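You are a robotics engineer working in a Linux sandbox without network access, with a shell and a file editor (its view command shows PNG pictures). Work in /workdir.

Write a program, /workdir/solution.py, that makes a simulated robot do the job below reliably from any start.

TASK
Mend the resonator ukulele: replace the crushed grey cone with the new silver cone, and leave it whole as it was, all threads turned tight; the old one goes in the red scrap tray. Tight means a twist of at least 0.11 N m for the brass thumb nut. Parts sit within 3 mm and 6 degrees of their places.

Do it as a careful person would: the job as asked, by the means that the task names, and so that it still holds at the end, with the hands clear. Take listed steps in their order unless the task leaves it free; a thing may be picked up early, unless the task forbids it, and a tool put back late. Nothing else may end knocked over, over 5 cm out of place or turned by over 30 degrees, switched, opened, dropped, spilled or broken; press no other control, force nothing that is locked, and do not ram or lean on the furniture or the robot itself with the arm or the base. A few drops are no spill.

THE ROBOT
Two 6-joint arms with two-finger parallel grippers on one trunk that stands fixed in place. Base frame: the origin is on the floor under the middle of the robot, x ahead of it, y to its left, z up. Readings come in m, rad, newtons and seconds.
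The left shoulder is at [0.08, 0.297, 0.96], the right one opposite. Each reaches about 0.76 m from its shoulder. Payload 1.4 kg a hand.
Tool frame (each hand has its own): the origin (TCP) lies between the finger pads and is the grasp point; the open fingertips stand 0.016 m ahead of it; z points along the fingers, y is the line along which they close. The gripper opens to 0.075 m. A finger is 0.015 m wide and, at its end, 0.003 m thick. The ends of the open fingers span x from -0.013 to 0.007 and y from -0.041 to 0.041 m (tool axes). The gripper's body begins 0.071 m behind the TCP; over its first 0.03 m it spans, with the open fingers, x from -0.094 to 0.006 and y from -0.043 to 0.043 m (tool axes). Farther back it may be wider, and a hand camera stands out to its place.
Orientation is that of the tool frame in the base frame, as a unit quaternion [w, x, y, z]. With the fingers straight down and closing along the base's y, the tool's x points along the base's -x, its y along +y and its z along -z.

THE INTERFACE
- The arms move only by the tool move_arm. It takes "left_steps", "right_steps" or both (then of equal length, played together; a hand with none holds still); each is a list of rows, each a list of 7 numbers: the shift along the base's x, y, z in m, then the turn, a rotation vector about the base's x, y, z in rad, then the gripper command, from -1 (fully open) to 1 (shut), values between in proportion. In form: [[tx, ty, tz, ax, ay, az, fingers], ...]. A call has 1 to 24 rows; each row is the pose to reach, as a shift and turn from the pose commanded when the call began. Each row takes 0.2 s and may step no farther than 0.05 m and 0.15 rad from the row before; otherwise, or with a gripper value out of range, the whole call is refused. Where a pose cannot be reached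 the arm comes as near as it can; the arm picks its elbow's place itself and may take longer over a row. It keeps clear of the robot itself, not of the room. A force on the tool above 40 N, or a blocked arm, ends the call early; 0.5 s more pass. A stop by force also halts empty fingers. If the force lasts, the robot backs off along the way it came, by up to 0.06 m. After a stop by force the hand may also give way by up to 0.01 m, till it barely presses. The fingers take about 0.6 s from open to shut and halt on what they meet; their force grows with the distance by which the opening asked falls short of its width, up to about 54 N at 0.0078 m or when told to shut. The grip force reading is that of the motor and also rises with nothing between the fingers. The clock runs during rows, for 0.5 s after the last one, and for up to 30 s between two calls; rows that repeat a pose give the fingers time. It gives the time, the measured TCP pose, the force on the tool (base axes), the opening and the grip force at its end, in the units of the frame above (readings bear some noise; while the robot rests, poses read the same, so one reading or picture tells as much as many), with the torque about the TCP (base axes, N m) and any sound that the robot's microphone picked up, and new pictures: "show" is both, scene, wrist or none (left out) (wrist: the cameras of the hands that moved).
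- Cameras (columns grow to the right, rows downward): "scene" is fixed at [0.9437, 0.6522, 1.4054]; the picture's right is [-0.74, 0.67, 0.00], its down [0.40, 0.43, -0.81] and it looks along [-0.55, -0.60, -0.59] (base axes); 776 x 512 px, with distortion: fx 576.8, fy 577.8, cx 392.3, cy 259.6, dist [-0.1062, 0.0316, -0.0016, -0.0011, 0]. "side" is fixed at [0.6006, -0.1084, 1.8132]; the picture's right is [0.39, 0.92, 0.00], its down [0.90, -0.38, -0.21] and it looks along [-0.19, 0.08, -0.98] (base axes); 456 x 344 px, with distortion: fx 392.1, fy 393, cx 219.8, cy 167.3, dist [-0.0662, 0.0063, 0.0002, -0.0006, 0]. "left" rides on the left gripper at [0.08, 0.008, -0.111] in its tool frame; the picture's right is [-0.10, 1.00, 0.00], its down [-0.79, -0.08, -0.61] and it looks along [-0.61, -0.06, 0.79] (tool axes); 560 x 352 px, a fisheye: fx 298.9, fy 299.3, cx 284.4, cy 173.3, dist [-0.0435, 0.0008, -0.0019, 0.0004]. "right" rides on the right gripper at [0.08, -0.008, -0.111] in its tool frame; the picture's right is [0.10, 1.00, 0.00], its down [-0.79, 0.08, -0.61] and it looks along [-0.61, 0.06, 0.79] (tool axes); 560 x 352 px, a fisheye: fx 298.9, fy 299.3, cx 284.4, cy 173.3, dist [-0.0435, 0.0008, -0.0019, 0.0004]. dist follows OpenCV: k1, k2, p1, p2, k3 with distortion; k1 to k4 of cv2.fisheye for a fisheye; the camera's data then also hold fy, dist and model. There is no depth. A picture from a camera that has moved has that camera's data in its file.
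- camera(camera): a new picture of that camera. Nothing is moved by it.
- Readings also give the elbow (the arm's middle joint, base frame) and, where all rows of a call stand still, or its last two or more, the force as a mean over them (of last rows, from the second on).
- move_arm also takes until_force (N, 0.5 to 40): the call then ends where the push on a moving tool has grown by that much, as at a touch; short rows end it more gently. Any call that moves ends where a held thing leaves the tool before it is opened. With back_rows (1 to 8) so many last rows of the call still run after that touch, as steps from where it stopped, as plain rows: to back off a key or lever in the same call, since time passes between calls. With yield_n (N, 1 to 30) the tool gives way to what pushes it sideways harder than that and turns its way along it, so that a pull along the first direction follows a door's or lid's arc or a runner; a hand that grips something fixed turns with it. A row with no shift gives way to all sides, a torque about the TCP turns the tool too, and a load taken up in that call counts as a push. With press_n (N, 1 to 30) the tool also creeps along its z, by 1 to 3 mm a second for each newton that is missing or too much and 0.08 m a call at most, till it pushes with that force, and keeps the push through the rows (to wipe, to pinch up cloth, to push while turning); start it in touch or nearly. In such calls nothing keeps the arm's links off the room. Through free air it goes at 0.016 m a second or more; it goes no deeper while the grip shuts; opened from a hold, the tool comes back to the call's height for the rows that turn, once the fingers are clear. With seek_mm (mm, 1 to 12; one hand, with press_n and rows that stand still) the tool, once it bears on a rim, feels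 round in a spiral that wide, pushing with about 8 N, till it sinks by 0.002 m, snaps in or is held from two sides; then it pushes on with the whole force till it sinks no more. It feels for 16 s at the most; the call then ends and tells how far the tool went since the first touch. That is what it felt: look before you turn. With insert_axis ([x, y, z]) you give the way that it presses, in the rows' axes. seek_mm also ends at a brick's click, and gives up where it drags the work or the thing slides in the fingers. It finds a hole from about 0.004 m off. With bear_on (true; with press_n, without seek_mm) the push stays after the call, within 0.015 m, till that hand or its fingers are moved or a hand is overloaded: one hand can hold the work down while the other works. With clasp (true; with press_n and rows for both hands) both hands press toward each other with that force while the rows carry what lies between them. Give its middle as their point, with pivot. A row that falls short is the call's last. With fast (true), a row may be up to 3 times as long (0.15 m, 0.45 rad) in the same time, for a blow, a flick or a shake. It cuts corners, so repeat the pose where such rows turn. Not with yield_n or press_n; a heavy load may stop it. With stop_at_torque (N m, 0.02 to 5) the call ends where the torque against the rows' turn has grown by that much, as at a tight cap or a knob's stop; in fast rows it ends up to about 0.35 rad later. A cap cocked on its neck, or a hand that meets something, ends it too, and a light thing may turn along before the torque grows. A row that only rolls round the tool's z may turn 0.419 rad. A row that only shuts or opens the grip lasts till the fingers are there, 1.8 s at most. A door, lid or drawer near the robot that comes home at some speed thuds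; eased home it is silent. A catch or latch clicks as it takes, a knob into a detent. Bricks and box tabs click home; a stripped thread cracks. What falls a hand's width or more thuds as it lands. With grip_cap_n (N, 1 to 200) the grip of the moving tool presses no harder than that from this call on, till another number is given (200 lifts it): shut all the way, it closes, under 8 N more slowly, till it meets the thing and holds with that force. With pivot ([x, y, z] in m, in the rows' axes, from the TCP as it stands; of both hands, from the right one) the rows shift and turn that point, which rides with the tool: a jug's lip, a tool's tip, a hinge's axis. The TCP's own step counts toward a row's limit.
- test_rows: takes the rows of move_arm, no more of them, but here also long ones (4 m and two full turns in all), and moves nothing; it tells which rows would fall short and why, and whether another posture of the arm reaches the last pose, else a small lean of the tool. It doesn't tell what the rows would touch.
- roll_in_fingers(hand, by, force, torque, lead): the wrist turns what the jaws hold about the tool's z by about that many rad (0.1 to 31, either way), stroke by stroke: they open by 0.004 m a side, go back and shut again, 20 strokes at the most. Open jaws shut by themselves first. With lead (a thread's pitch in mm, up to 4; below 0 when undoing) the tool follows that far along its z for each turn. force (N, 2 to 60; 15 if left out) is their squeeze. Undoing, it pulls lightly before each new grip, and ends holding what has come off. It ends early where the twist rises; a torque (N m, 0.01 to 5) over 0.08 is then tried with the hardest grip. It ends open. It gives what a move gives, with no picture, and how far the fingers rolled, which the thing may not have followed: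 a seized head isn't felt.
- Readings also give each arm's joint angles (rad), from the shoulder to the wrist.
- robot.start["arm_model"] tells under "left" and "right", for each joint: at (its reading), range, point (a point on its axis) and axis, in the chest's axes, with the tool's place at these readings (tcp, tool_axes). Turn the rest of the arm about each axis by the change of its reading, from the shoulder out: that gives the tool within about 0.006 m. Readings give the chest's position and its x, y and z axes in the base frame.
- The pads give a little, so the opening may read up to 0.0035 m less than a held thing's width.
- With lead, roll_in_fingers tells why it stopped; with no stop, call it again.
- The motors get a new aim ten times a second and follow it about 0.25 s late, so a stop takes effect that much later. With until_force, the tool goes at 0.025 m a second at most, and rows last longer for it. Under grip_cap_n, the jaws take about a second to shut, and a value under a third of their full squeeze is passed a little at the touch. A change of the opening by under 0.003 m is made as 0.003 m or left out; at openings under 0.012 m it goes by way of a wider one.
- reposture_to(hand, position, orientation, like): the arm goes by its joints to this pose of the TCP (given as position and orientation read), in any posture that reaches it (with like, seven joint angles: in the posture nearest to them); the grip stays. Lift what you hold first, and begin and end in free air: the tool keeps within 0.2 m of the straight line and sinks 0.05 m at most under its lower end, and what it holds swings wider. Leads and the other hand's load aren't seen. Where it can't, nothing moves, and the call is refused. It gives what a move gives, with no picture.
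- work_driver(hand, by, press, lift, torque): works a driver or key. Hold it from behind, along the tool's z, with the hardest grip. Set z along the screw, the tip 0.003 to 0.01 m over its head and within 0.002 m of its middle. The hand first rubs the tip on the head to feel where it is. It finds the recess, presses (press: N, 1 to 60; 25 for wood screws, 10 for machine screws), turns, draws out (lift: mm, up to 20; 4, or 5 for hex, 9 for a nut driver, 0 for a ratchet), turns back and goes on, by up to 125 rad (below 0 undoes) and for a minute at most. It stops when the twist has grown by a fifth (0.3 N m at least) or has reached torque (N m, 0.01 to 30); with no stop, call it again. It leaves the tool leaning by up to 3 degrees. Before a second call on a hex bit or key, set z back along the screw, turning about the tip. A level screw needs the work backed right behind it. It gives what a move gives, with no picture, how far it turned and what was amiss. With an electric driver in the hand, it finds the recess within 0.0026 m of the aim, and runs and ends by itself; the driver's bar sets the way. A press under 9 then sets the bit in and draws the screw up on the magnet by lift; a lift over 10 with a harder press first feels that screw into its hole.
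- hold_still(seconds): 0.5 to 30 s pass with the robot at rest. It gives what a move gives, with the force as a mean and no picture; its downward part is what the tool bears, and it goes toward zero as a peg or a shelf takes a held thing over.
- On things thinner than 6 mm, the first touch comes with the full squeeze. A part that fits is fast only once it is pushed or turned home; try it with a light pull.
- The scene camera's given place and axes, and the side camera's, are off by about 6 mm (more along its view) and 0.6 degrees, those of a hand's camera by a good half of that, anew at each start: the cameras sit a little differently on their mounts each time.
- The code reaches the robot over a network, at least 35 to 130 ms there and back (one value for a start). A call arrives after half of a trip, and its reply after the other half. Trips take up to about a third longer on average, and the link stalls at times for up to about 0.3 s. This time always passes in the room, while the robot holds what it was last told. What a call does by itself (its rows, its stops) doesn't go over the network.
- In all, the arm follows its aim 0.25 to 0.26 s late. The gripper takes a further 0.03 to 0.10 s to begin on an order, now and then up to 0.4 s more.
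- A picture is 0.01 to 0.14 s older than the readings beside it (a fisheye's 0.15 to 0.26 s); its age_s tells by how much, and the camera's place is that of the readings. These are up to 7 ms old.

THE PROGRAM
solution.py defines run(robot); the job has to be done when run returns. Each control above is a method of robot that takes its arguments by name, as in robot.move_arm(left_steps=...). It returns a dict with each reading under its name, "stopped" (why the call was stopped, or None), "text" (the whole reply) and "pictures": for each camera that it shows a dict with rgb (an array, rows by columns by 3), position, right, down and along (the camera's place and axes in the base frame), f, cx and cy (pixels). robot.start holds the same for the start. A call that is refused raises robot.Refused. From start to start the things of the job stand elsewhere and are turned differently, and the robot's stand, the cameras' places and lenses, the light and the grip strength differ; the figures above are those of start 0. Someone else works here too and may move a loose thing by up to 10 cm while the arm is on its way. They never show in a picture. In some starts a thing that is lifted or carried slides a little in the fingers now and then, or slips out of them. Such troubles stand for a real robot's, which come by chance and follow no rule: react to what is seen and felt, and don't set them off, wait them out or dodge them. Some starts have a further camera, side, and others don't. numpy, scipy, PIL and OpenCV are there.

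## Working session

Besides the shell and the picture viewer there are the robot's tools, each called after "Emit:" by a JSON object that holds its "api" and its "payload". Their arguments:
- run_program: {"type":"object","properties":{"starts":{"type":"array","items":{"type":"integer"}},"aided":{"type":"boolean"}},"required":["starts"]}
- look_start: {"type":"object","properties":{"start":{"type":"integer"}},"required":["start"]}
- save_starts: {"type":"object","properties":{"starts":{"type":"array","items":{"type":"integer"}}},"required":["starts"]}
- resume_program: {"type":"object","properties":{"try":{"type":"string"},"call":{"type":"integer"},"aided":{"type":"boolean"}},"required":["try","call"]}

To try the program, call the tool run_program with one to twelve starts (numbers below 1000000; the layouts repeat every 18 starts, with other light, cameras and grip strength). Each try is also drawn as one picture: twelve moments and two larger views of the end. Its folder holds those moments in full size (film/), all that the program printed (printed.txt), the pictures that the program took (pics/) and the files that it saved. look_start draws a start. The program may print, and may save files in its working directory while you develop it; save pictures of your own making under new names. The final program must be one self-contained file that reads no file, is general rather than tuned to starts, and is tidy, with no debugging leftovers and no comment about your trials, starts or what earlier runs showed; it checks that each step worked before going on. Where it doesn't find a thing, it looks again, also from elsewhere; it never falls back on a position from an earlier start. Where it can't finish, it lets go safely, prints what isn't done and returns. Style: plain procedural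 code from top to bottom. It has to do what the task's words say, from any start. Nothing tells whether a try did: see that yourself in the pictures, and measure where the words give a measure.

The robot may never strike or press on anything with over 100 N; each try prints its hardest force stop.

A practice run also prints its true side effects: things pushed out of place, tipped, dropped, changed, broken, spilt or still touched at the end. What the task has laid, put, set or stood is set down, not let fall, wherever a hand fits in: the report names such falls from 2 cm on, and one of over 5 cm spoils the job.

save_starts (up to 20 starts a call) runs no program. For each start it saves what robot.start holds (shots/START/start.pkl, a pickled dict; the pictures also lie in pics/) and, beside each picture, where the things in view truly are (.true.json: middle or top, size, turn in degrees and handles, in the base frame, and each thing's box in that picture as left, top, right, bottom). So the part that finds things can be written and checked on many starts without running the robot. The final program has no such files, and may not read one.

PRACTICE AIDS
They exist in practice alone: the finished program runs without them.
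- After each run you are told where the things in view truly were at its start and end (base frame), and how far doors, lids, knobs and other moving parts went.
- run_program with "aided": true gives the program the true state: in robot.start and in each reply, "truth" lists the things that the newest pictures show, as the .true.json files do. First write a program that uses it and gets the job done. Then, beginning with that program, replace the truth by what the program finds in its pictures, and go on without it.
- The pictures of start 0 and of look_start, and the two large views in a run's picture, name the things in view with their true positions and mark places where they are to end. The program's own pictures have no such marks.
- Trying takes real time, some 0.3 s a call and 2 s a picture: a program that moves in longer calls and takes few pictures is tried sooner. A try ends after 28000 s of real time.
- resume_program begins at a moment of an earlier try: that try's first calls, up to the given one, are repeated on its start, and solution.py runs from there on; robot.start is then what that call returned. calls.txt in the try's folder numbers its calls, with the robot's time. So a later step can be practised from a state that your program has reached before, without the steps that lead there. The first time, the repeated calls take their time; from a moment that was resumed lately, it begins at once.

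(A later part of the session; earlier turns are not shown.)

```bash
cd /workdir; cat nt summ.py; for s in 72 73 76 77 79 81 82 84 85 86 87 88; do echo $s $(grep -h 'seated' runs/044_start$s/notes.txt | sed 's/.*seated//' | tr -s ' '); done
```

```text
#!/bin/bash
# nt RUN_startS [fromstep] [tostep]
awk -v a=${2:-0} -v b=${3:-99} '/^STEP/{s=$2} s>=a&&s<=b' /workdir/runs/$1/notes.txt | cut -c1-${W:-170}
import sys,re,glob
for d in sorted(glob.glob(f'/workdir/runs/{sys.argv[1]}_start*'),key=lambda d:int(d.split('start')[-1])):
    try: t=open(d+'/notes.txt').read()
    except Exception: print(d,'no notes'); continue
    out=[]
    for blk in t.split('STEP ')[1:]:
        k=int(blk.split()[0])
        if k in (1,2,3): out.append('u%d:'%k+','.join(re.findall(r'nut height \S+ \d+ (\S+)',blk)))
        if k in (7,8,9): out.append('p%d:%d'%(k,len(re.findall(' OFF ',blk)))+'|'+','.join(re.findall(r'seated \D+ (\S+) ',blk)))
        if k in (10,11,12): out.append('n%d:%d'%(k,len(re.findall(' OFF ',blk)))+' t'+''.join(x[0] for x in re.findall(r'tighten \S+ (\S+)',blk))+' '+','.join(re.findall(r'nut height \S+ \d+ (\S+)',blk)))
    sh={}
    for n,s in re.findall(r'(?:sight|held) (\D+?) ([\d.]+) \d+ ',t): sh[n]=min(sh.get(n,9),float(s))
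    print(d.split('start')[-1],' '.join(out)); print('     min',{k[:7]:v for k,v in sh.items()}, 'raised',len(re.findall('raised:',t)))
72 new cone 0.75 [ 0.2 -1.1 -0. 0. 0. 0. ] bridge 0.95 [ 0.4 -0.3 -0.7 0.4 -0.2 -0.3] cover plate 0.96 [ 0. -1.1 0.2 -0. -0.2 -0.1]
73 new cone 0.69 [ 0.3 0.1 -0. -0. 0. 0. ] bridge 0.91 [ 0.3 -1.5 -0.8 0.7 -0.1 1. ] cover plate 0.96 [-0.4 -0.7 0.4 0.2 -0. 0.2]
76 new cone 0.59 [ 0.1 -0.4 0. 0. -0. 0. ] bridge 0.96 [ 0.3 1.2 -0.3 0.1 -0.2 0.1] cover plate 0.97 [-0.3 0.4 0.8 0.1 0.1 0.1]
77 new cone 0.62 [0.6 1. 0. 0. 0. 0. ] bridge 0.97 [-2.5 0.2 -0.7 0.4 -0.2 0.4] cover plate 0.96 [ 0.4 0.2 0.8 0. -0.1 0. ]
79 new cone 0.81 [ 0.4 0.8 -0. 0. 0. -0. ] bridge 0.96 [-0.1 -0.3 -0.2 0.6 -0.1 -0.1] cover plate 0.94 [ 0.7 -0.5 0.7 0. -0. 0. ]
81 new cone 0.88 [ 0.9 -0.2 -0. -0. 0. -0. ] bridge 0.96 [-0.1 -0.1 -0.7 0.6 -0.4 0.5] cover plate 0.93 [-0.3 0.3 0.6 0. -0. 0. ]
82 new cone 0.75 [-0.8 -0.7 -0. 0. 0. 0. ] bridge 0.93 [ 0.4 0. -0.8 0. -0.3 0. ] cover plate 0.97 [ 0.4 0.2 0.7 -0.1 -0.1 -0.2]
84 new cone 0.81 [ 0.1 0.3 0. 0. -0. 0. ] bridge 0.93 [-0. 0.7 -0.2 0.5 -0. 0.5] cover plate 0.95 [0.9 0.4 0.6 0.1 0.1 0.2]
85 new cone 0.62 [ 1. -0.8 -0. 0. 0. 0. ] bridge 0.99 [ 0.5 0.4 -0.4 -0.3 0. -0.1] cover plate 0.97 [-0.2 -0.3 0.8 -0. 0. 0. ]
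86 new cone 0.78 [-0. 1.1 -0. 0. -0. 0. ] bridge 0.98 [ 1.4 0. -0.3 0.6 -0.2 0.4] cover plate 0.96 [-0.5 -0.1 0.9 0.1 0.1 -0.4]
87 new cone 0.78 [ 1.1 0.4 0. 0. -0. -0. ] bridge 0.92 [ 0.9 -0.2 -0.5 0.3 -0.1 -0.4] cover plate 0.97 [-0.8 0.1 0.7 0. 0. 0. ]
88 new cone 0.75 [ 0.1 -0.1 -0. -0. 0. -0. ] bridge 0.93 [ 0.4 -0.3 -0.4 0.6 -0.1 0.1] cover plate 0.95 [-1.2 -1.1 1.1 0. 0. 0. ]
```

```bash
cd /workdir && W=170 ./nt 044_start77 10 11 | head -130
```

```text
STEP 10 screw on thumb nut 1 call 306 t 793.8 real 1724
  #306 t794 swing 10 -116 112
  #306 t794 grip left thumb nut swing 0 tilt 10 spare 1 [ 533.4  206.6  805.4   -0.     0.2 -119.7]
  #307 t798 sight thumb nut 0.75 33 [-0.3 -0.1  0.2 -0.  -0.  -0. ]
  #307 t798 grip left thumb nut swing 0 tilt 10 spare 1 [ 533.4  206.6  805.4   -0.     0.2 -119.7]
  #308 t800 sight thumb nut 0.84 37 [-0.2  1.6  0.3 -0.1 -0.  -0. ]
  #311 t803 eased [-0.4, 0.6, 2.2] [-2.   0.5 -0.7 -0.1 -0.5  0.3]
  #312 t804 shut thumb nut 0.0148 38.8 [-0.7  0.5 -0.7 -0.2 -0.3  0.2]
        TRUE nut [0.378, 0.384, 0.756] 12.0 1 0.751 | nut [0.355, -0.058, 0.744] -73.0  0.74 | nut [0.343, 0.144, 0.744] -143.0  0.74
  #313 t806 held thumb nut 0.86 38 [-0.1  0.5  0.  -0.  -0.  -0. ]
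  #314 t809 held thumb nut 0.91 40 [-0.2 -3.5 -3.9  0.2 -0.   0. ]
  #314 t809 sight body 0.94 468 [-1.3  0.7 -1.  -0.1  0.5  0. ]
  #316 t811 held thumb nut 0.8 35 [-0.1  0.1  0.   0.1  0.  -0. ]
  #316 t811 sight body 0.92 457 [ 1.4 -0.4  0.  -0.2  0.3 -0.1]
  #316 t811 held thumb nut 0.8 35 [-0.   0.   0.   0.1  0.  -0. ]
  #316 t811 sight body 0.92 457 [ 0.  -0.   0.  -0.2  0.3 -0. ]
  #316 t811 OFF [0.0, -1.0, 0.4] [-0.7 -2.6 16.   0.1  0.2  0.1]
  #317 t812 held thumb nut 0.8 35 [ 0.  -0.1  0.   0.1  0.1 -0. ]
  #317 t812 sight body 0.91 461 [-1.2  0.2  0.9 -0.   0.4  0.2]
  #317 t812 OFF [2.9, -0.4, -0.1] [1.8 1.9 5.8 0.8 0.2 0. ]
  #318 t814 held thumb nut 0.73 32 [-0.   0.   0.   0.1  0.1 -0. ]
  #318 t814 sight body 0.9 458 [ 0.3 -0.2 -0.8 -0.1  0.3 -0. ]
  #318 t814 OFF [-1.7, 1.1, -1.0] [ 3.7 -1.4  9.4  0.1  0.2  0.1]
  #319 t815 held thumb nut 0.73 32 [-0.  -0.   0.   0.   0.1  0. ]
  #319 t815 sight body 0.9 453 [ 0.1  0.   0.3 -0.2  0.4 -0.1]
  #319 t815 OFF [1.4, 0.0, -0.8] [3.7 0.8 4.9 0.6 0.3 0.1]
  #324 t821 held thumb nut 0.59 26 [-0.1 -0.1  0.   0.   0.1 -0. ]
  #324 t821 sight body 0.89 444 [ 0.2 -0.2 -0.6 -0.1  0.3 -0. ]
  #324 t821 OFF [0.3, -0.5, 3.3] [ 3.8 -1.4 -2.6  0.2  0.4  0.1]
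  #324 t821 held thumb nut 0.59 26 [-0.   0.   0.   0.   0.1 -0. ]
  #324 t821 sight body 0.89 444 [ 0.   0.  -0.  -0.1  0.3 -0. ]
  #324 t821 OFF [0.3, -0.5, 3.3] [ 3.8 -1.4 -2.6  0.2  0.4  0.1]
  #325 t824 held thumb nut 0.73 32 [ 0.1  0.1  0.   0.1  0.  -0. ]
  #325 t824 held thumb nut 0.73 32 [ 0.   0.   0.   0.1  0.  -0. ]
  #325 t824 sight body 0.9 458 [ 0.6  0.7  1.1 -0.   0.3 -0.1]
  #325 t824 OFF [0.6, 0.9, 0.4] [ 4.  -1.4 10.8  0.7  0.5  0.1]
  #326 t825 held thumb nut 0.73 32 [ 0.   0.   0.   0.1  0.  -0. ]
  #326 t825 sight body 0.9 459 [ 0.5 -0.2  0.2 -0.1  0.4 -0.1]
  #326 t825 OFF [1.4, -1.0, -0.4] [ 4.  -1.4 10.9  0.7  0.6  0.1]
  #327 t826 held thumb nut 0.75 33 [-0. -0.  0.  0.  0. -0.]
  #327 t826 sight body 0.9 456 [ 0.4 -0.1 -0.1 -0.2  0.3  0. ]
  #327 t826 OFF [2.7, -0.6, -0.2] [3.7 0.9 6.9 0.9 0.6 0.1]
  #328 t827 held thumb nut 0.7 31 [-0.  -0.   0.   0.   0.1  0. ]
  #328 t827 sight body 0.89 458 [-0.   0.  -0.4 -0.2  0.3  0. ]
  #328 t827 OFF [-1.5, 0.4, -0.1] [3.7 0.3 7.5 0.8 0.6 0. ]
  #332 t832 held thumb nut 0.57 25 [-0.  -0.1  0.  -0.   0.   0. ]
  #332 t832 sight body 0.89 445 [ 0.8  0.1 -0.6 -0.1  0.3  0. ]
  #332 t832 OFF [0.3, 0.2, 2.6] [ 3.1 -1.5 -2.7  0.4  0.7  0. ]
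  #332 t832 held thumb nut 0.57 25 [-0.  0.  0. -0.  0. -0.]
  #332 t832 sight body 0.89 445 [ 0.   0.  -0.  -0.1  0.3 -0. ]
  #332 t832 OFF [0.3, 0.2, 2.6] [ 3.1 -1.5 -2.7  0.4  0.7  0. ]
  #333 t835 held thumb nut 0.73 32 [ 0.2  0.1  0.   0.   0.  -0. ]
  #333 t835 held thumb nut 0.73 32 [ 0.  0.  0.  0. -0. -0.]
  #333 t835 sight body 0.9 459 [ 0.   0.3  0.6 -0.1  0.2  0. ]
  #333 t835 OFF [-0.7, 0.3, -0.4] [ 3.3 -2.3 12.3  0.6  0.7 -0. ]
  #334 t836 held thumb nut 0.73 32 [-0.1  0.   0.   0.   0.  -0. ]
  #334 t836 sight body 0.9 460 [-0.3 -0.2  0.8 -0.1  0.2  0. ]
  #334 t836 OFF [1.8, -0.5, -0.2] [ 3.1  1.8  9.2  1.1  0.8 -0. ]
  #335 t837 held thumb nut 0.75 33 [-0. -0.  0.  0.  0. -0.]
  #335 t837 sight body 0.91 464 [-0.  -0.1 -1.3 -0.2  0.2 -0. ]
  #335 t837 OFF [-1.4, 1.0, 0.2] [ 2.9 -0.8 10.9  0.7  0.8 -0.1]
  #336 t838 held thumb nut 0.75 33 [0. 0. 0. 0. 0. 0.]
  #336 t838 sight body 0.9 453 [-0.2 -0.  -0.  -0.1  0.2 -0.1]
  #336 t838 OFF [0.4, -0.7, 0.5] [ 2.5 -1.   5.2  0.7  0.8 -0.1]
  #340 t843 held thumb nut 0.57 25 [-0.1 -0.1  0.  -0.   0.   0. ]
  #340 t843 sight body 0.9 450 [ 0.1 -0.2 -0.2 -0.2  0.2  0.1]
  #340 t843 OFF [2.0, 0.1, 6.0] [ 2.4 -0.7 -2.7  0.6  0.8 -0.1]
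  #340 t843 held thumb nut 0.57 25 [-0. -0.  0. -0.  0.  0.]
  #340 t843 sight body 0.9 450 [ 0.   0.  -0.  -0.2  0.2  0. ]
  #340 t843 OFF [2.0, 0.1, 6.0] [ 2.4 -0.7 -2.7  0.5  0.9 -0.1]
  #341 t846 held thumb nut 0.77 34 [ 0.1  0.1  0.   0.   0.  -0. ]
  #341 t846 held thumb nut 0.75 33 [ 0.  0.  0.  0.  0. -0.]
  #341 t846 sight body 0.9 459 [-0.7  0.3  1.3 -0.   0.2  0. ]
  #341 t846 OFF [0.8, 0.0, -2.1] [ 2.5  0.   9.3  0.9  0.9 -0.1]
  #342 t847 held thumb nut 0.7 31 [-0. -0.  0.  0.  0. -0.]
  #342 t847 sight body 0.9 461 [ 0.1  0.2  0.1 -0.   0.2  0. ]
  #342 t847 OFF [0.1, 0.2, -0.9] [ 2.5  0.4 10.6  1.   0.9 -0.1]
  #343 t848 held thumb nut 0.77 34 [ 0.1  0.1  0.   0.   0.  -0. ]
  #343 t848 sight body 0.9 459 [-0.6 -0.7 -1.2 -0.2  0.2  0. ]
  #343 t848 OFF [-1.0, 1.1, 0.6] [ 2.5 -0.6 11.   0.7  1.  -0.1]
  #344 t850 held thumb nut 0.75 33 [-0.1  0.   0.   0.   0.   0. ]
  #344 t850 sight body 0.9 457 [-0.5 -0.2  0.4 -0.1  0.2 -0. ]
  #344 t850 OFF [1.3, -0.3, 0.1] [ 2.5 -0.1  5.5  0.9  1.  -0.1]
  #348 t854 held thumb nut 0.55 24 [-0.  -0.1  0.   0.   0.   0. ]
  #348 t854 sight body 0.89 447 [ 0.2  0.1 -0.5 -0.1  0.2  0. ]
  #348 t854 OFF [-2.0, 0.5, 2.4] [ 2.6 -0.4 -2.6  0.8  1.  -0.1]
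  #348 t854 held thumb nut 0.55 24 [-0.  0.  0.  0.  0.  0.]
  #348 t854 sight body 0.89 447 [ 0.   0.  -0.  -0.1  0.2 -0. ]
  #348 t854 OFF [-2.0, 0.5, 2.4] [ 2.6 -0.4 -2.6  0.8  1.  -0.1]
  #349 t857 held thumb nut 0.73 32 [ 0.  0.  0.  0.  0. -0.]
  #349 t857 held thumb nut 0.73 32 [ 0.  0.  0.  0.  0. -0.]
  #349 t857 sight body 0.9 459 [-0.3  0.6  1.2 -0.   0.2 -0. ]
  #349 t857 OFF [-0.1, -0.7, -0.5] [ 2.7 -0.1 10.2  1.   1.  -0.1]
  #350 t858 held thumb nut 0.75 33 [-0.  0.  0.  0.  0. -0.]
  #350 t858 sight body 0.9 458 [ 0.1 -0.1 -0.  -0.   0.2 -0. ]
  #350 t858 OFF [0.0, -0.5, -1.0] [ 2.7 -0.1 10.3  1.   1.1 -0.1]
  #351 t860 held thumb nut 0.75 33 [ 0. -0.  0.  0.  0. -0.]
  #351 t860 sight body 0.9 460 [-0.3 -0.1 -0.7 -0.1  0.3  0.2]
  #351 t860 OFF [-1.0, 0.0, -0.4] [ 2.8 -0.3 10.3  1.   1.1 -0.1]
  #352 t861 held thumb nut 0.7 31 [-0.   0.1  0.   0.   0.  -0. ]
  #352 t861 sight body 0.9 457 [ 0.   0.1  0.3 -0.1  0.3  0. ]
  #352 t861 OFF [1.0, -0.9, 0.5] [ 2.8  0.7  4.6  1.1  1.1 -0.2]
  #357 t867 held thumb nut 0.61 27 [-0.  -0.1  0.  -0.   0.   0. ]
  #357 t867 sight body 0.89 446 [-0.2 -0.8 -0.7 -0.2  0.2 -0.2]
  #357 t867 OFF [1.9, -0.8, 6.1] [ 3.1 -1.4 -2.6  0.7  1.2 -0.1]
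  #357 t867 held thumb nut 0.59 26 [-0. -0.  0. -0.  0.  0.]
  #357 t867 sight body 0.89 446 [ 0.   0.  -0.  -0.2  0.2 -0. ]
  #357 t867 OFF [1.9, -0.8, 6.1] [ 3.1 -1.4 -2.6  0.7  1.2 -0.1]
  #358 t869 held thumb nut 0.7 31 [ 0.1  0.1  0.   0.   0.  -0. ]
  #358 t869 raised: the thumb nut does not go into its seat
  #358 t869 TROUBLE the thumb nut does not go into its seat
  #359 t872 held thumb nut 0.68 30 [ 0.1 -0.1  0.  -0.  -0.  -0. ]
  #359 t872 spot thumb nut 57 of 57 green 57
        TRUE nut [0.54, 0.273, 0.744] -27.0  0.74 | nut [0.355, -0.058, 0.744] -73.0  0.74 | nut [0.343, 0.144, 0.744] -143.0  0.74
  #362 t876 sight thumb nut 0.59 26 [ 1.4  1.8  0.   0.  -0.  -0. ]
  #377 t905 sight body 0.96 516 [ 0.9 -0.1  0.2 -0.1  0.3  0. ]
  #377 t905 grip left cover plate swing -8 tilt 10 spare 1 [394. 332. 740.   0.   0.   0.]
        TRUE cone [0.501, 0.131, 0.792] -120.0  0.774 | plate [0.5, 0.129, 0.813] -120.0  0.798 | cone [0.438, -0.293, 0.762] -164.0  0.744 | tray [0.44, -0.285, 0.754] -
  #377 t905 swing 10 -116 112
  #377 t905 grip left thumb nut swing -20 tilt 10 spare 1 [ 533.   206.6  805.     0.2    0.3 -119.7]
  #378 t908 sight thumb nut 0.64 28 [ 0.   0.4  0.1 -0.  -0.  -0. ]
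  #378 t908 grip left thumb nut swing -20 tilt 10 spare 1 [ 533.   206.6  805.     0.2    0.3 -119.7]
  #379 t910 sight thumb nut 0.61 27 [-1.7  1.  -0.1  0.  -0.  -0. ]
  #382 t913 eased [2.0, 1.2, 5.5] [-1.1  1.  -1.4 -0.3 -0.1  0.2]
  #383 t914 eased [1.7, 1.7, 2.4] [-1.3  1.1 -1.7 -0.3 -0.1  0.2]
  #384 t916 shut thumb nut 0.0148 39.2 [-1.   1.1 -1.9 -0.1  0.1 -0. ]
        TRUE nut [0.539, 0.273, 0.753] -28.0  0.749 | nut [0.355, -0.058, 0.744] -73.0  0.74 | nut [0.343, 0.144, 0.744] -143.0  0.74
  #385 t917 held thumb nut 0.45 20 [-0.3 -0.9  0.   0.   0.  -0. ]
  #386 t919 held thumb nut 0.84 37 [ 0.2  0.  -0.   0.1 -0.  -0. ]
  #386 t919 sight body 0.96 476 [-1.1  1.3  0.  -0.2  0.4  0.1]
```

```bash
cd /workdir && cat t56.py; python3 t56.py 044_start77 311 326; grep -n "TROUBLE" runs/044_start87/notes.txt; W=150 ./nt 044_start87 10 12 | grep -v "sight body" | awk '/#2[6-9][0-9] |#30[0-6] |STEP|TRUE/' | head -70
```

```text
from dv import *
import re
run,a,b=sys.argv[1],int(sys.argv[2]),int(sys.argv[3]); log=load_log(run); notes=open(f'runs/{run}/notes.txt').read()
for c in range(a,b+1):
    n,kw,r=log[c]; p=np.array(r['left_position'])
    t=min([x for x in r.get('truth',[]) if 'thumb' in x['name']],key=lambda x:norm(np.array(x['centre'])-p),default=None)
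    h=re.findall(r'#%d t\d+ held thumb nut (\S+) \d+ \[(.*?)\]'%c,notes); o=re.findall(r'#%d t\d+ OFF \[.*?\] \[(.*?)\]'%c,notes)
    print(c,np.round(p*1e3,1),'gap %.1f'%(r['left_finger_gap']*1e3),r['left_finger_force'],r['left_ft_force'][2],t and (t['centre'],t['tilt'],np.round((np.array(t['centre'])-p)*1e3)),[(s,' '.join(v.split()[:3])) for s,v in h],o and o[-1].split()[:3])
311 [381.6 388.3 758.6] gap 27.7 0.1 2.2 ([0.38, 0.383, 0.744], 0, array([ -2.,  -5., -15.])) [] []
312 [380.4 387.9 758.3] gap 14.8 38.8 0.3 ([0.378, 0.384, 0.745], 0, array([ -2.,  -4., -13.])) [] []
313 [380.9 389.1 770.3] gap 14.8 38.7 0.0 ([0.378, 0.384, 0.756], 1, array([ -3.,  -5., -14.])) [('0.86', '-0.1 0.5 0.')] []
314 [543.3 199.9 887.4] gap 14.8 39.4 -0.4 ([0.541, 0.202, 0.873], 1, array([ -2.,   2., -14.])) [('0.91', '-0.2 -3.5 -3.9')] []
315 [539.1 201.6 884.3] gap 14.8 39.4 0.6 ([0.536, 0.204, 0.87], 1, array([ -3.,   2., -14.])) [] []
316 [541.8 199.7 845.4] gap 14.8 38.4 0.4 ([0.54, 0.203, 0.832], 1, array([ -2.,   3., -13.])) [('0.8', '-0.1 0.1 0.'), ('0.8', '-0. 0. 0.')] ['-0.7', '-2.6', '16.']
317 [538.5 204.2 836.1] gap 14.8 38.8 -0.1 ([0.536, 0.206, 0.822], 1, array([ -2.,   2., -14.])) [('0.8', '0. -0.1 0.')] ['1.8', '1.9', '5.8']
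318 [541.7 205.3 838.9] gap 14.8 39.1 -1.0 ([0.54, 0.208, 0.825], 1, array([ -2.,   3., -14.])) [('0.73', '-0. 0. 0.')] ['3.7', '-1.4', '9.4']
319 [539.8 205.5 834.8] gap 14.8 39.6 -0.8 ([0.538, 0.208, 0.821], 1, array([ -2.,   3., -14.])) [('0.73', '-0. -0. 0.')] ['3.7', '0.8', '4.9']
320 [541.3 204.7 832.4] gap 14.8 39.3 0.8 ([0.54, 0.208, 0.819], 1, array([ -1.,   3., -13.])) [] []
321 [541.8 204.8 829.9] gap 14.8 38.9 -0.5 ([0.54, 0.208, 0.816], 1, array([ -2.,   3., -14.])) [] []
322 [540.9 204.9 828.3] gap 14.8 39.1 1.1 ([0.539, 0.208, 0.814], 1, array([ -2.,   3., -14.])) [] []
323 [541.1 205.7 827.2] gap 14.8 39.0 0.9 ([0.539, 0.208, 0.813], 1, array([ -2.,   2., -14.])) [] []
324 [541.5 205.3 826.5] gap 14.8 39.1 3.3 ([0.54, 0.208, 0.813], 1, array([ -1.,   3., -14.])) [('0.59', '-0.1 -0.1 0.'), ('0.59', '-0. 0. 0.')] ['3.8', '-1.4', '-2.6']
325 [541.9 204.4 841.1] gap 14.8 39.2 0.4 ([0.54, 0.208, 0.826], 1, array([ -2.,   4., -15.])) [('0.73', '0.1 0.1 0.'), ('0.73', '0. 0. 0.')] ['4.', '-1.4', '10.8']
326 [541.6 203.9 841.4] gap 14.8 38.8 -0.4 ([0.54, 0.208, 0.827], 1, array([ -2.,   4., -14.])) [('0.73', '0. 0. 0.')] ['4.', '-1.4', '10.9']
379:  #305 t744 TROUBLE the thumb nut does not go into its seat
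STEP 10 screw on thumb nut 1 call 262 t 668.8 real 1416
  #262 t669 swing 10 -112 112
  #262 t669 grip left thumb nut swing 0 tilt 10 spare 1 [399.5 212.8 804.4  -0.2  -0.1 -63.5]
  #263 t672 sight thumb nut 0.82 36 [ 0.7 -0.   0.2 -0.   0.  -0. ]
  #263 t672 grip left thumb nut swing 0 tilt 10 spare 1 [399.5 212.8 804.4  -0.2  -0.1 -63.5]
  #264 t674 sight thumb nut 0.82 36 [ 0.3  1.3  0.2 -0.1  0.   0. ]
  #267 t678 shut thumb nut 0.0139 38.3 [ 0.6  0.2  0.3 -0.1  0.1  0. ]
        TRUE nut [0.38, 0.336, 0.76] 28.0 1 0.755 | nut [0.352, -0.04, 0.744] -41.0  0.74 | nut [0.341, -0.013, 0.744] -94.0  0.74
  #268 t680 held thumb nut 0.93 41 [-0.1 -0.8  0.  -0.1  0.   0. ]
  #269 t682 held thumb nut 0.98 43 [-0.2 -3.5 -3.9  0.   0.  -0. ]
  #271 t685 held thumb nut 0.98 43 [ 0.1  0.1 -0.   0.  -0.   0. ]
  #271 t685 held thumb nut 0.98 43 [ 0.  0. -0.  0. -0.  0.]
  #271 t685 OFF [-0.1, 0.1, 0.6] [ 0.8  0.2 16.5 -0.   0.4 -0.1]
  #272 t686 held thumb nut 0.86 38 [-0. -0.  0. -0.  0. -0.]
  #272 t686 OFF [-0.6, -0.5, 0.3] [ 2.4  0.1  9.4  0.1  0.4 -0. ]
  #273 t688 held thumb nut 0.86 38 [-0.  0.  0. -0.  0.  0.]
  #273 t688 OFF [0.6, 0.6, 0.3] [ 3.2 -0.3  7.4  0.2  0.4  0.1]
  #274 t689 held thumb nut 0.93 41 [-0.  0.  0.  0.  0.  0.]
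  #274 t689 OFF [0.6, 0.0, 0.3] [3.3 0.6 5.2 0.1 0.4 0.1]
  #277 t694 held thumb nut 0.89 39 [-0.   0.1  0.  -0.   0.  -0. ]
  #277 t694 OFF [-0.8, 0.9, 6.1] [ 3.2 -0.5 -1.8  0.2  0.5  0.1]
  #277 t694 held thumb nut 0.89 39 [-0.  0.  0. -0.  0. -0.]
  #277 t694 OFF [-0.8, 0.9, 6.1] [ 3.2 -0.5 -1.8  0.2  0.5  0.1]
  #278 t697 held thumb nut 0.91 40 [ 0.  -0.1  0.   0.   0.   0. ]
  #278 t697 held thumb nut 0.91 40 [0. 0. 0. 0. 0. 0.]
  #278 t697 OFF [-0.4, -0.8, -0.5] [ 3.4  0.9 13.4  0.3  0.5  0.1]
  #279 t698 held thumb nut 0.95 42 [-0.  0.  0.  0.  0. -0.]
  #279 t698 OFF [0.3, -0.3, 0.2] [ 3.4  0.1 12.8  0.2  0.5  0.1]
  #280 t700 held thumb nut 0.91 40 [-0.  0.  0.  0.  0.  0.]
  #280 t700 OFF [-0.1, 0.1, 0.3] [3.3 0.6 7.7 0.3 0.6 0.1]
  #281 t702 held thumb nut 0.95 42 [ 0.  0.  0.  0.  0. -0.]
  #281 t702 OFF [-1.4, -0.5, 1.0] [ 3.3 -0.1  5.5  0.3  0.6  0.1]
  #284 t706 held thumb nut 0.89 39 [-0.  0.  0. -0. -0. -0.]
  #284 t706 OFF [-0.4, 0.1, 3.6] [ 2.9 -0.1 -1.7  0.3  0.6  0.1]
  #284 t706 held thumb nut 0.89 39 [ 0.  0.  0. -0. -0. -0.]
  #284 t706 OFF [-0.4, 0.1, 3.6] [ 2.9 -0.1 -1.7  0.3  0.6  0.1]
  #285 t709 held thumb nut 0.95 42 [ 0.  -0.1 -0.   0.   0.  -0. ]
  #285 t709 held thumb nut 0.95 42 [ 0.  0. -0.  0.  0. -0.]
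  #285 t709 OFF [-0.5, 0.3, -0.2] [ 3.1  1.1 14.1  0.3  0.5  0. ]
  #286 t711 held thumb nut 0.95 42 [ 0.  -0.   0.   0.   0.1  0. ]
  #286 t711 OFF [-0.7, 0.5, 1.0] [ 2.7 -0.3 12.1  0.2  0.6  0. ]
  #287 t712 held thumb nut 0.89 39 [-0.   0.1  0.   0.   0.   0. ]
  #287 t712 OFF [0.5, -0.1, 0.6] [ 2.7 -0.1  7.   0.3  0.7  0. ]
  #288 t714 held thumb nut 0.91 40 [-0.   0.   0.  -0.   0.1  0. ]
  #288 t714 OFF [-0.1, 0.1, 2.0] [ 2.7 -0.4  6.1  0.3  0.8  0. ]
  #291 t718 held thumb nut 0.93 41 [ 0.  0.  0.  0.  0. -0.]
  #291 t718 OFF [-1.4, -0.5, 5.9] [ 2.7  0.2 -1.7  0.4  0.8  0.1]
  #291 t718 held thumb nut 0.93 41 [ 0.  0.  0.  0.  0. -0.]
  #291 t718 OFF [-1.4, -0.5, 5.9] [ 2.7  0.2 -1.6  0.5  0.8  0.1]
  #292 t722 held thumb nut 0.91 40 [-0.  -0.1  0.  -0.  -0.   0. ]
  #292 t722 held thumb nut 0.91 40 [-0.  0.  0. -0.  0.  0.]
  #292 t722 OFF [-0.3, -0.4, -0.6] [ 2.8  1.8 13.4  0.5  0.8  0.1]
  #293 t723 held thumb nut 0.93 41 [ 0.  -0.1  0.   0.   0.  -0. ]
  #293 t723 OFF [-1.9, 1.0, -0.5] [ 2.8  0.1 13.1  0.4  0.8  0. ]
  #294 t724 held thumb nut 0.89 39 [-0.  0.  0.  0.  0. -0.]
  #294 t724 OFF [0.0, 0.0, -0.1] [ 2.8 -0.5  7.5  0.4  0.8  0. ]
  #295 t726 held thumb nut 0.91 40 [0. 0. 0. 0. 0. 0.]
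  #295 t726 OFF [-1.3, 0.1, -0.1] [2.9 0.  5.5 0.6 0.8 0.1]
  #297 t729 held thumb nut 0.89 39 [-0.   0.1  0.   0.  -0.  -0. ]
  #297 t729 OFF [-1.0, -0.2, 4.1] [ 3.5 -0.8 -1.7  0.5  0.8  0.2]
  #297 t729 held thumb nut 0.89 39 [ 0.  0.  0.  0. -0. -0.]
  #297 t729 OFF [-1.0, -0.2, 4.1] [ 3.5 -0.8 -1.6  0.5  0.8  0.2]
  #298 t732 held thumb nut 0.98 43 [-0.  -0.1  0.   0.   0.   0. ]
  #298 t732 held thumb nut 0.98 43 [-0.  0. -0.  0.  0.  0.]
  #298 t732 OFF [0.2, 0.3, -1.0] [ 4.2 -0.5 13.4  0.6  0.8  0.2]
  #299 t733 held thumb nut 0.93 41 [ 0.  0.  0. -0.  0.  0.]
  #299 t733 OFF [0.2, 0.0, 0.1] [ 4.2  0.8 11.5  0.7  0.8  0.2]
  #300 t735 held thumb nut 0.95 42 [-0. -0.  0. -0.  0.  0.]
  #300 t735 OFF [0.3, -0.5, 0.0] [ 4.1 -0.2  8.2  0.5  0.9  0.2]
  #301 t736 held thumb nut 0.89 39 [ 0.  0.  0. -0.  0.  0.]
```

```bash
cd /workdir && grep -n "TROUBLE\|STEP" runs/044_start79/notes.txt | cut -c1-150; W=170 ./nt 044_start79 9 12 | awk '/#27[4-9] |#28[0-9] |#29[0-9] |#30[0-9] |STEP|TRUE/' | head -70
```

```text
1:STEP 0 look over the table call 0 t 0 real 0
18:STEP 1 take off thumb nut 1 call 22 t 99.8 real 313
53:STEP 2 take off thumb nut 2 call 71 t 242.7 real 644
103:STEP 3 take off thumb nut 3 call 139 t 423.7 real 1006
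138:STEP 4 take off the cover plate call 188 t 565.9 real 1287
153:STEP 5 take off the bridge call 199 t 586.0 real 1328
167:STEP 6 lay the crushed cone in the tray call 209 t 603.2 real 1366
185:STEP 7 seat the new cone call 225 t 636.5 real 1432
213:STEP 8 put the bridge back call 253 t 679.7 real 1549
250:STEP 9 put the cover plate back call 272 t 707.5 real 1608
260:  #279 t719 TROUBLE stopped in row 5 (left hand): the held thing left the tool; the commanded pose is now the measured one
307:STEP 10 screw on thumb nut 1 call 325 t 832.5 real 1806
366:STEP 11 screw on thumb nut 2 call 383 t 978.0 real 2264
374:  #387 t985 TROUBLE stopped in row 2 (left hand): the force on the tool passed its limit at 42 N (the readings are from after the stop); the comma
532:STEP 12 screw on thumb nut 3 call 475 t 1179.8 real 3070
541:  #477 t1185 TROUBLE the thumb nut is no longer where it was
678:STEP 13 draw the hands back call 553 t 1356.4 real 3593
STEP 9 put the cover plate back call 272 t 707.5 real 1608
  #274 t713 sight cover plate 0.94 421 [ 0.1  0.5  1.  -0.3 -0.4 -0.1]
  #277 t716 shut cover plate 0.0198 39.3 [ 0.5  0.5 -0.1 -0.1  0.1 -0.1]
        TRUE plate [0.355, 0.034, 0.766] -132.0 1 0.75
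  #278 t718 held cover plate 0.93 386 [-0.2  0.3  0.2 -0.   0.1  0.1]
  #279 t719 REPLY stopped in row 5 (left hand): the held thing left the tool; the commanded pose is now the measured one ['stopped in row 5 (left hand): the held thing le
  #279 t719 raised: stopped in row 5 (left hand): the held thing left the tool; the commanded pose is now the measured one
  #279 t719 TROUBLE stopped in row 5 (left hand): the held thing left the tool; the commanded pose is now the measured one
  #286 t738 askew cover plate 2.77 [(0.2, 0.49, 0.15, 0.83)] [ 354.5   38.4  735.4   -0.5   -0.2 -131.5]
        TRUE plate [0.355, 0.035, 0.755] -132.0  0.74 | baseplate [0.6, -0.202, 0.747] -90.0  0.74
  #286 t738 grip left cover plate swing 0 tilt 10 spare 1 [358.  36. 740.   0.   0.   0.]
  #287 t767 sight cover plate 0.92 388 [ 0.7 -0.7  3.2 -0.4  0.1 -0.2]
  #290 t771 shut cover plate 0.0196 40.0 [-0.3  0.1  0.8 -0.1 -0.3 -0.1]
        TRUE plate [0.355, 0.035, 0.768] -132.0  0.753
  #291 t772 held cover plate 0.92 363 [-0.2  0.   0.4  0.1 -0.  -0.1]
  #294 t777 held cover plate 0.92 363 [-0.  -0.   0.   0.1  0.1  0. ]
  #294 t777 spot cover plate 0 of 1792 green 0
        TRUE plate [0.358, 0.032, 0.755] -133.0  0.74
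  #297 t782 sight cover plate 0.91 393 [-0.3  0.6  0.7 -0.3 -0.3  0. ]
  #309 t807 sight body 0.97 158 [-1.3 -0.7 -1.5 -0.  -0.1  0.2]
        TRUE cone [0.558, 0.149, 0.792] -118.0  0.774 | plate [0.358, 0.032, 0.755] -133.0  0.74 | cone [0.411, -0.252, 0.762] -131.0  0.744 | tray [0.416, -0.256, 0.754]
  #309 t807 grip left cover plate swing 0 tilt 20 spare 1 [556.4 157.3 797.4  -0.2  -0.1 -88.1]
        TRUE plate [0.355, 0.034, 0.766] -133.0 1 0.75
        TRUE plate [0.557, 0.149, 0.813] -89.0  0.798
        TRUE plate [0.557, 0.149, 0.813] -89.0  0.798
STEP 10 screw on thumb nut 1 call 325 t 832.5 real 1806
        TRUE nut [0.411, 0.243, 0.758] 168.0  0.754 | nut [0.38, 0.162, 0.744] -87.0  0.74 | nut [0.391, 0.203, 0.744] -106.0  0.74
        TRUE nut [0.555, 0.234, 0.81] 169.0  0.805 | nut [0.38, 0.162, 0.744] -87.0  0.74 | nut [0.391, 0.203, 0.744] -106.0  0.74
        TRUE nut [0.555, 0.234, 0.81] 169.0  0.805 | nut [0.38, 0.162, 0.744] -87.0  0.74 | nut [0.391, 0.203, 0.744] -106.0  0.74
        TRUE body [0.557, 0.112, 0.774] -89.0  0.74 | nut [0.555, 0.234, 0.81] 169.0  0.805 | nut [0.38, 0.162, 0.744] -87.0  0.74 | nut [0.391, 0.203, 0.744] -106.0  0.7
        TRUE nut [0.555, 0.234, 0.809] -48.0  0.805 | nut [0.38, 0.162, 0.744] -87.0  0.74 | nut [0.391, 0.203, 0.744] -106.0  0.74
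        TRUE nut [0.555, 0.234, 0.809] 88.0  0.804 | nut [0.38, 0.162, 0.744] -87.0  0.74 | nut [0.391, 0.203, 0.744] -106.0  0.74
        TRUE nut [0.555, 0.234, 0.808] -136.0  0.804 | nut [0.38, 0.162, 0.744] -87.0  0.74 | nut [0.391, 0.203, 0.744] -106.0  0.74
        TRUE body [0.558, 0.112, 0.774] -89.0  0.74 | nut [0.556, 0.235, 0.805] 121.0  0.8 | nut [0.38, 0.162, 0.744] -87.0  0.74 | nut [0.391, 0.203, 0.744] -106.0  0.74
STEP 11 screw on thumb nut 2 call 383 t 978.0 real 2264
        TRUE cone [0.558, 0.149, 0.792] -118.0  0.774 | plate [0.557, 0.15, 0.813] -89.0  0.798 | cone [0.411, -0.252, 0.762] -131.0  0.744 | tray [0.416, -0.256, 0.754] 
        TRUE nut [0.556, 0.235, 0.805] 121.0  0.8 | nut [0.38, 0.162, 0.756] -88.0 1 0.751 | nut [0.391, 0.203, 0.744] -106.0  0.74
        TRUE nut [0.556, 0.234, 0.805] 121.0  0.8 | nut [0.623, 0.096, 0.81] -87.0  0.805 | nut [0.391, 0.203, 0.744] -106.0  0.74
        TRUE nut [0.556, 0.234, 0.805] 121.0  0.8 | nut [0.623, 0.096, 0.81] -87.0  0.805 | nut [0.391, 0.203, 0.744] -106.0  0.74
        TRUE body [0.558, 0.112, 0.774] -89.0  0.74 | nut [0.556, 0.234, 0.805] 121.0  0.8 | nut [0.623, 0.096, 0.81] -87.0  0.805 | nut [0.391, 0.203, 0.744] -106.0  0.7
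        TRUE nut [0.556, 0.234, 0.805] 121.0  0.8 | nut [0.623, 0.096, 0.81] 179.0  0.805 | nut [0.391, 0.203, 0.744] -106.0  0.74
        TRUE nut [0.556, 0.234, 0.805] 121.0  0.8 | nut [0.623, 0.096, 0.809] 88.0  0.805 | nut [0.391, 0.203, 0.744] -106.0  0.74
        TRUE nut [0.556, 0.234, 0.805] 121.0  0.8 | nut [0.623, 0.096, 0.809] -3.0  0.805 | nut [0.391, 0.203, 0.744] -106.0  0.74
        TRUE nut [0.556, 0.234, 0.805] 121.0  0.8 | nut [0.623, 0.095, 0.809] -93.0  0.804 | nut [0.391, 0.203, 0.744] -106.0  0.74
        TRUE nut [0.556, 0.234, 0.805] 121.0  0.8 | nut [0.623, 0.095, 0.809] 177.0  0.804 | nut [0.391, 0.203, 0.744] -106.0  0.74
        TRUE body [0.559, 0.111, 0.774] -90.0  0.74 | nut [0.558, 0.233, 0.805] 121.0  0.8 | nut [0.624, 0.094, 0.805] -113.0  0.8 | nut [0.391, 0.203, 0.744] -106.0  0.7
STEP 12 screw on thumb nut 3 call 475 t 1179.8 real 3070
        TRUE cone [0.559, 0.148, 0.792] -118.0  0.774 | plate [0.558, 0.148, 0.813] -90.0  0.798 | cone [0.411, -0.252, 0.762] -131.0  0.744 | tray [0.416, -0.256, 0.754]
        TRUE nut [0.558, 0.233, 0.805] 121.0  0.8 | nut [0.624, 0.094, 0.805] -113.0  0.8 | nut [0.366, 0.272, 0.76] -93.0  0.755
        TRUE nut [0.558, 0.233, 0.805] 121.0  0.8 | nut [0.624, 0.094, 0.805] -113.0  0.8 | nut [0.493, 0.093, 0.81] -112.0  0.805
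        TRUE nut [0.558, 0.233, 0.805] 121.0  0.8 | nut [0.624, 0.094, 0.805] -113.0  0.8 | nut [0.493, 0.093, 0.81] -112.0  0.805
        TRUE body [0.559, 0.111, 0.774] -90.0  0.74 | nut [0.558, 0.233, 0.805] 121.0  0.8 | nut [0.624, 0.094, 0.805] -113.0  0.8 | nut [0.493, 0.093, 0.81] -112.0  0.80
        TRUE nut [0.558, 0.233, 0.805] 121.0  0.8 | nut [0.624, 0.094, 0.805] -113.0  0.8 | nut [0.493, 0.093, 0.809] 21.0  0.805
        TRUE nut [0.558, 0.233, 0.805] 121.0  0.8 | nut [0.624, 0.094, 0.805] -113.0  0.8 | nut [0.493, 0.093, 0.809] 156.0  0.804
        TRUE nut [0.558, 0.233, 0.805] 121.0  0.8 | nut [0.624, 0.094, 0.805] -113.0  0.8 | nut [0.494, 0.093, 0.808] -69.0  0.804
        TRUE body [0.559, 0.111, 0.774] -90.0  0.74 | nut [0.558, 0.233, 0.805] 121.0  0.8 | nut [0.624, 0.094, 0.805] -112.0  0.8 | nut [0.494, 0.093, 0.805] -143.0  0.8
```

```bash
cd /workdir && grep -h "held thumb nut" runs/04[34]_start*/notes.txt | sed 's/[][]//g' | awk '{x=$8;y=$9;z=$10; if (z>0.5||z<-0.5|| y>2.2 || y<-2.2) print}' | head -40; grep -c "held thumb nut" runs/04[34]_start*/notes.txt | awk -F: '{s+=$2} END{print s}'
```

```text
  #116 t332 held thumb nut 0.89 39  0.1  2.4 -0.   0.   0.1 -0. 
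  #279 t681 held thumb nut 0.95 42 -0.3 -3.4 -3.9 -0.  -0.  -0. 
  #332 t824 held thumb nut 0.8 35  0.1  1.4  1.7 -0.3  0.  -0. 
  #392 t984 held thumb nut 1.0 44 -0.3 -3.3 -3.9  0.1 -0.1 -0. 
  #309 t763 held thumb nut 1.0 44 -0.3 -3.4 -3.9  0.2 -0.   0. 
  #364 t913 held thumb nut 1.0 44 -0.3 -4.1 -3.9  0.1 -0.1 -0. 
  #260 t670 held thumb nut 1.0 44 -0.4 -3.5 -3.9  0.1 -0.1 -0. 
  #63 t206 held thumb nut 0.93 41 -0.5 -3.1 -3.9  0.2  0.  -0. 
  #383 t999 held thumb nut 1.0 44 -0.1 -3.7 -3.9  0.1 -0.1 -0. 
  #133 t392 held thumb nut 0.8 35 -0.2 -7.9 -3.  -0.   0.1  0. 
  #134 t396 held thumb nut 0.41 18  0.2  4.   2.6  0.  -0.  -0. 
  #291 t716 held thumb nut 0.89 39  0.1 -3.7  0.  -0.1 -0.   0. 
  #349 t879 held thumb nut 0.8 35  0.   1.4  2.6 -0.3  0.1 -0. 
  #358 t897 held thumb nut 0.7 31 -0.5 -9.  -3.   0.   0.   0. 
  #364 t907 held thumb nut 0.77 34 -0.3 -8.3 -3.1 -0.  -0.   0. 
  #371 t918 held thumb nut 0.8 35 -0.3 -8.3 -3.1  0.  -0.   0. 
  #378 t929 held thumb nut 0.82 36 -0.3 -8.3 -3.1  0.  -0.1  0. 
  #390 t951 held thumb nut 0.36 16 0.4 4.1 2.5 0.1 0.  0. 
  #417 t999 held thumb nut 0.68 30 -0.1  1.2  2.6 -0.3  0.1  0. 
  #487 t1171 held thumb nut 0.95 42 -0.3 -3.5 -3.9  0.1 -0.   0. 
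  #277 t684 held thumb nut 0.98 43  0.1 -2.7  0.  -0.1  0.   0. 
  #278 t686 held thumb nut 1.0 44 -0.3 -3.5 -3.9 -0.1 -0.1 -0. 
  #404 t1024 held thumb nut 0.95 42 -0.4 -2.6  0.  -0.   0.   0. 
  #260 t650 held thumb nut 0.98 43 -0.3 -3.5 -3.9  0.1 -0.  -0. 
  #335 t862 held thumb nut 1.0 44 -0.3 -3.4 -3.9  0.1 -0.  -0. 
  #124 t367 held thumb nut 0.91 40  0.2  2.5 -0.   0.1  0.  -0. 
  #125 t371 held thumb nut 0.86 38  0.2  1.9  1.4 -0.2  0.  -0. 
  #298 t748 held thumb nut 0.86 38 -0.4 -3.4 -3.9  0.1 -0.1  0. 
  #356 t907 held thumb nut 1.0 44 -0.4 -3.8 -3.9  0.1 -0.  -0. 
  #415 t1055 held thumb nut 0.95 42 -0.2 -2.9 -3.3 -0.  -0.   0. 
  #357 t903 held thumb nut 0.61 27 -0.3 -3.3  0.  -0.2  0.  -0. 
  #493 t1185 held thumb nut 1.0 44  0.  -3.4 -3.9  0.1 -0.  -0. 
  #448 t1147 held thumb nut 1.0 44 -0.1 -3.6 -3.9  0.1  0.  -0. 
  #63 t202 held thumb nut 0.98 43 -0.3 -2.8 -3.2  0.1 -0.   0. 
  #63 t203 held thumb nut 0.98 43 -0.2 -3.9 -3.9  0.1 -0.   0. 
  #112 t344 held thumb nut 1.0 44 -0.3 -5.3 -3.8  0.1  0.   0. 
  #314 t809 held thumb nut 0.91 40 -0.2 -3.5 -3.9  0.2 -0.   0. 
  #135 t416 held thumb nut 0.91 40 -0.1 -4.1 -2.6  0.1  0.   0. 
  #332 t845 held thumb nut 0.91 40 -0.2 -4.  -3.9  0.1 -0.  -0. 
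  #411 t1028 held thumb nut 0.86 38 -0.  -2.4  0.  -0.3 -0.   0. 
1299
```

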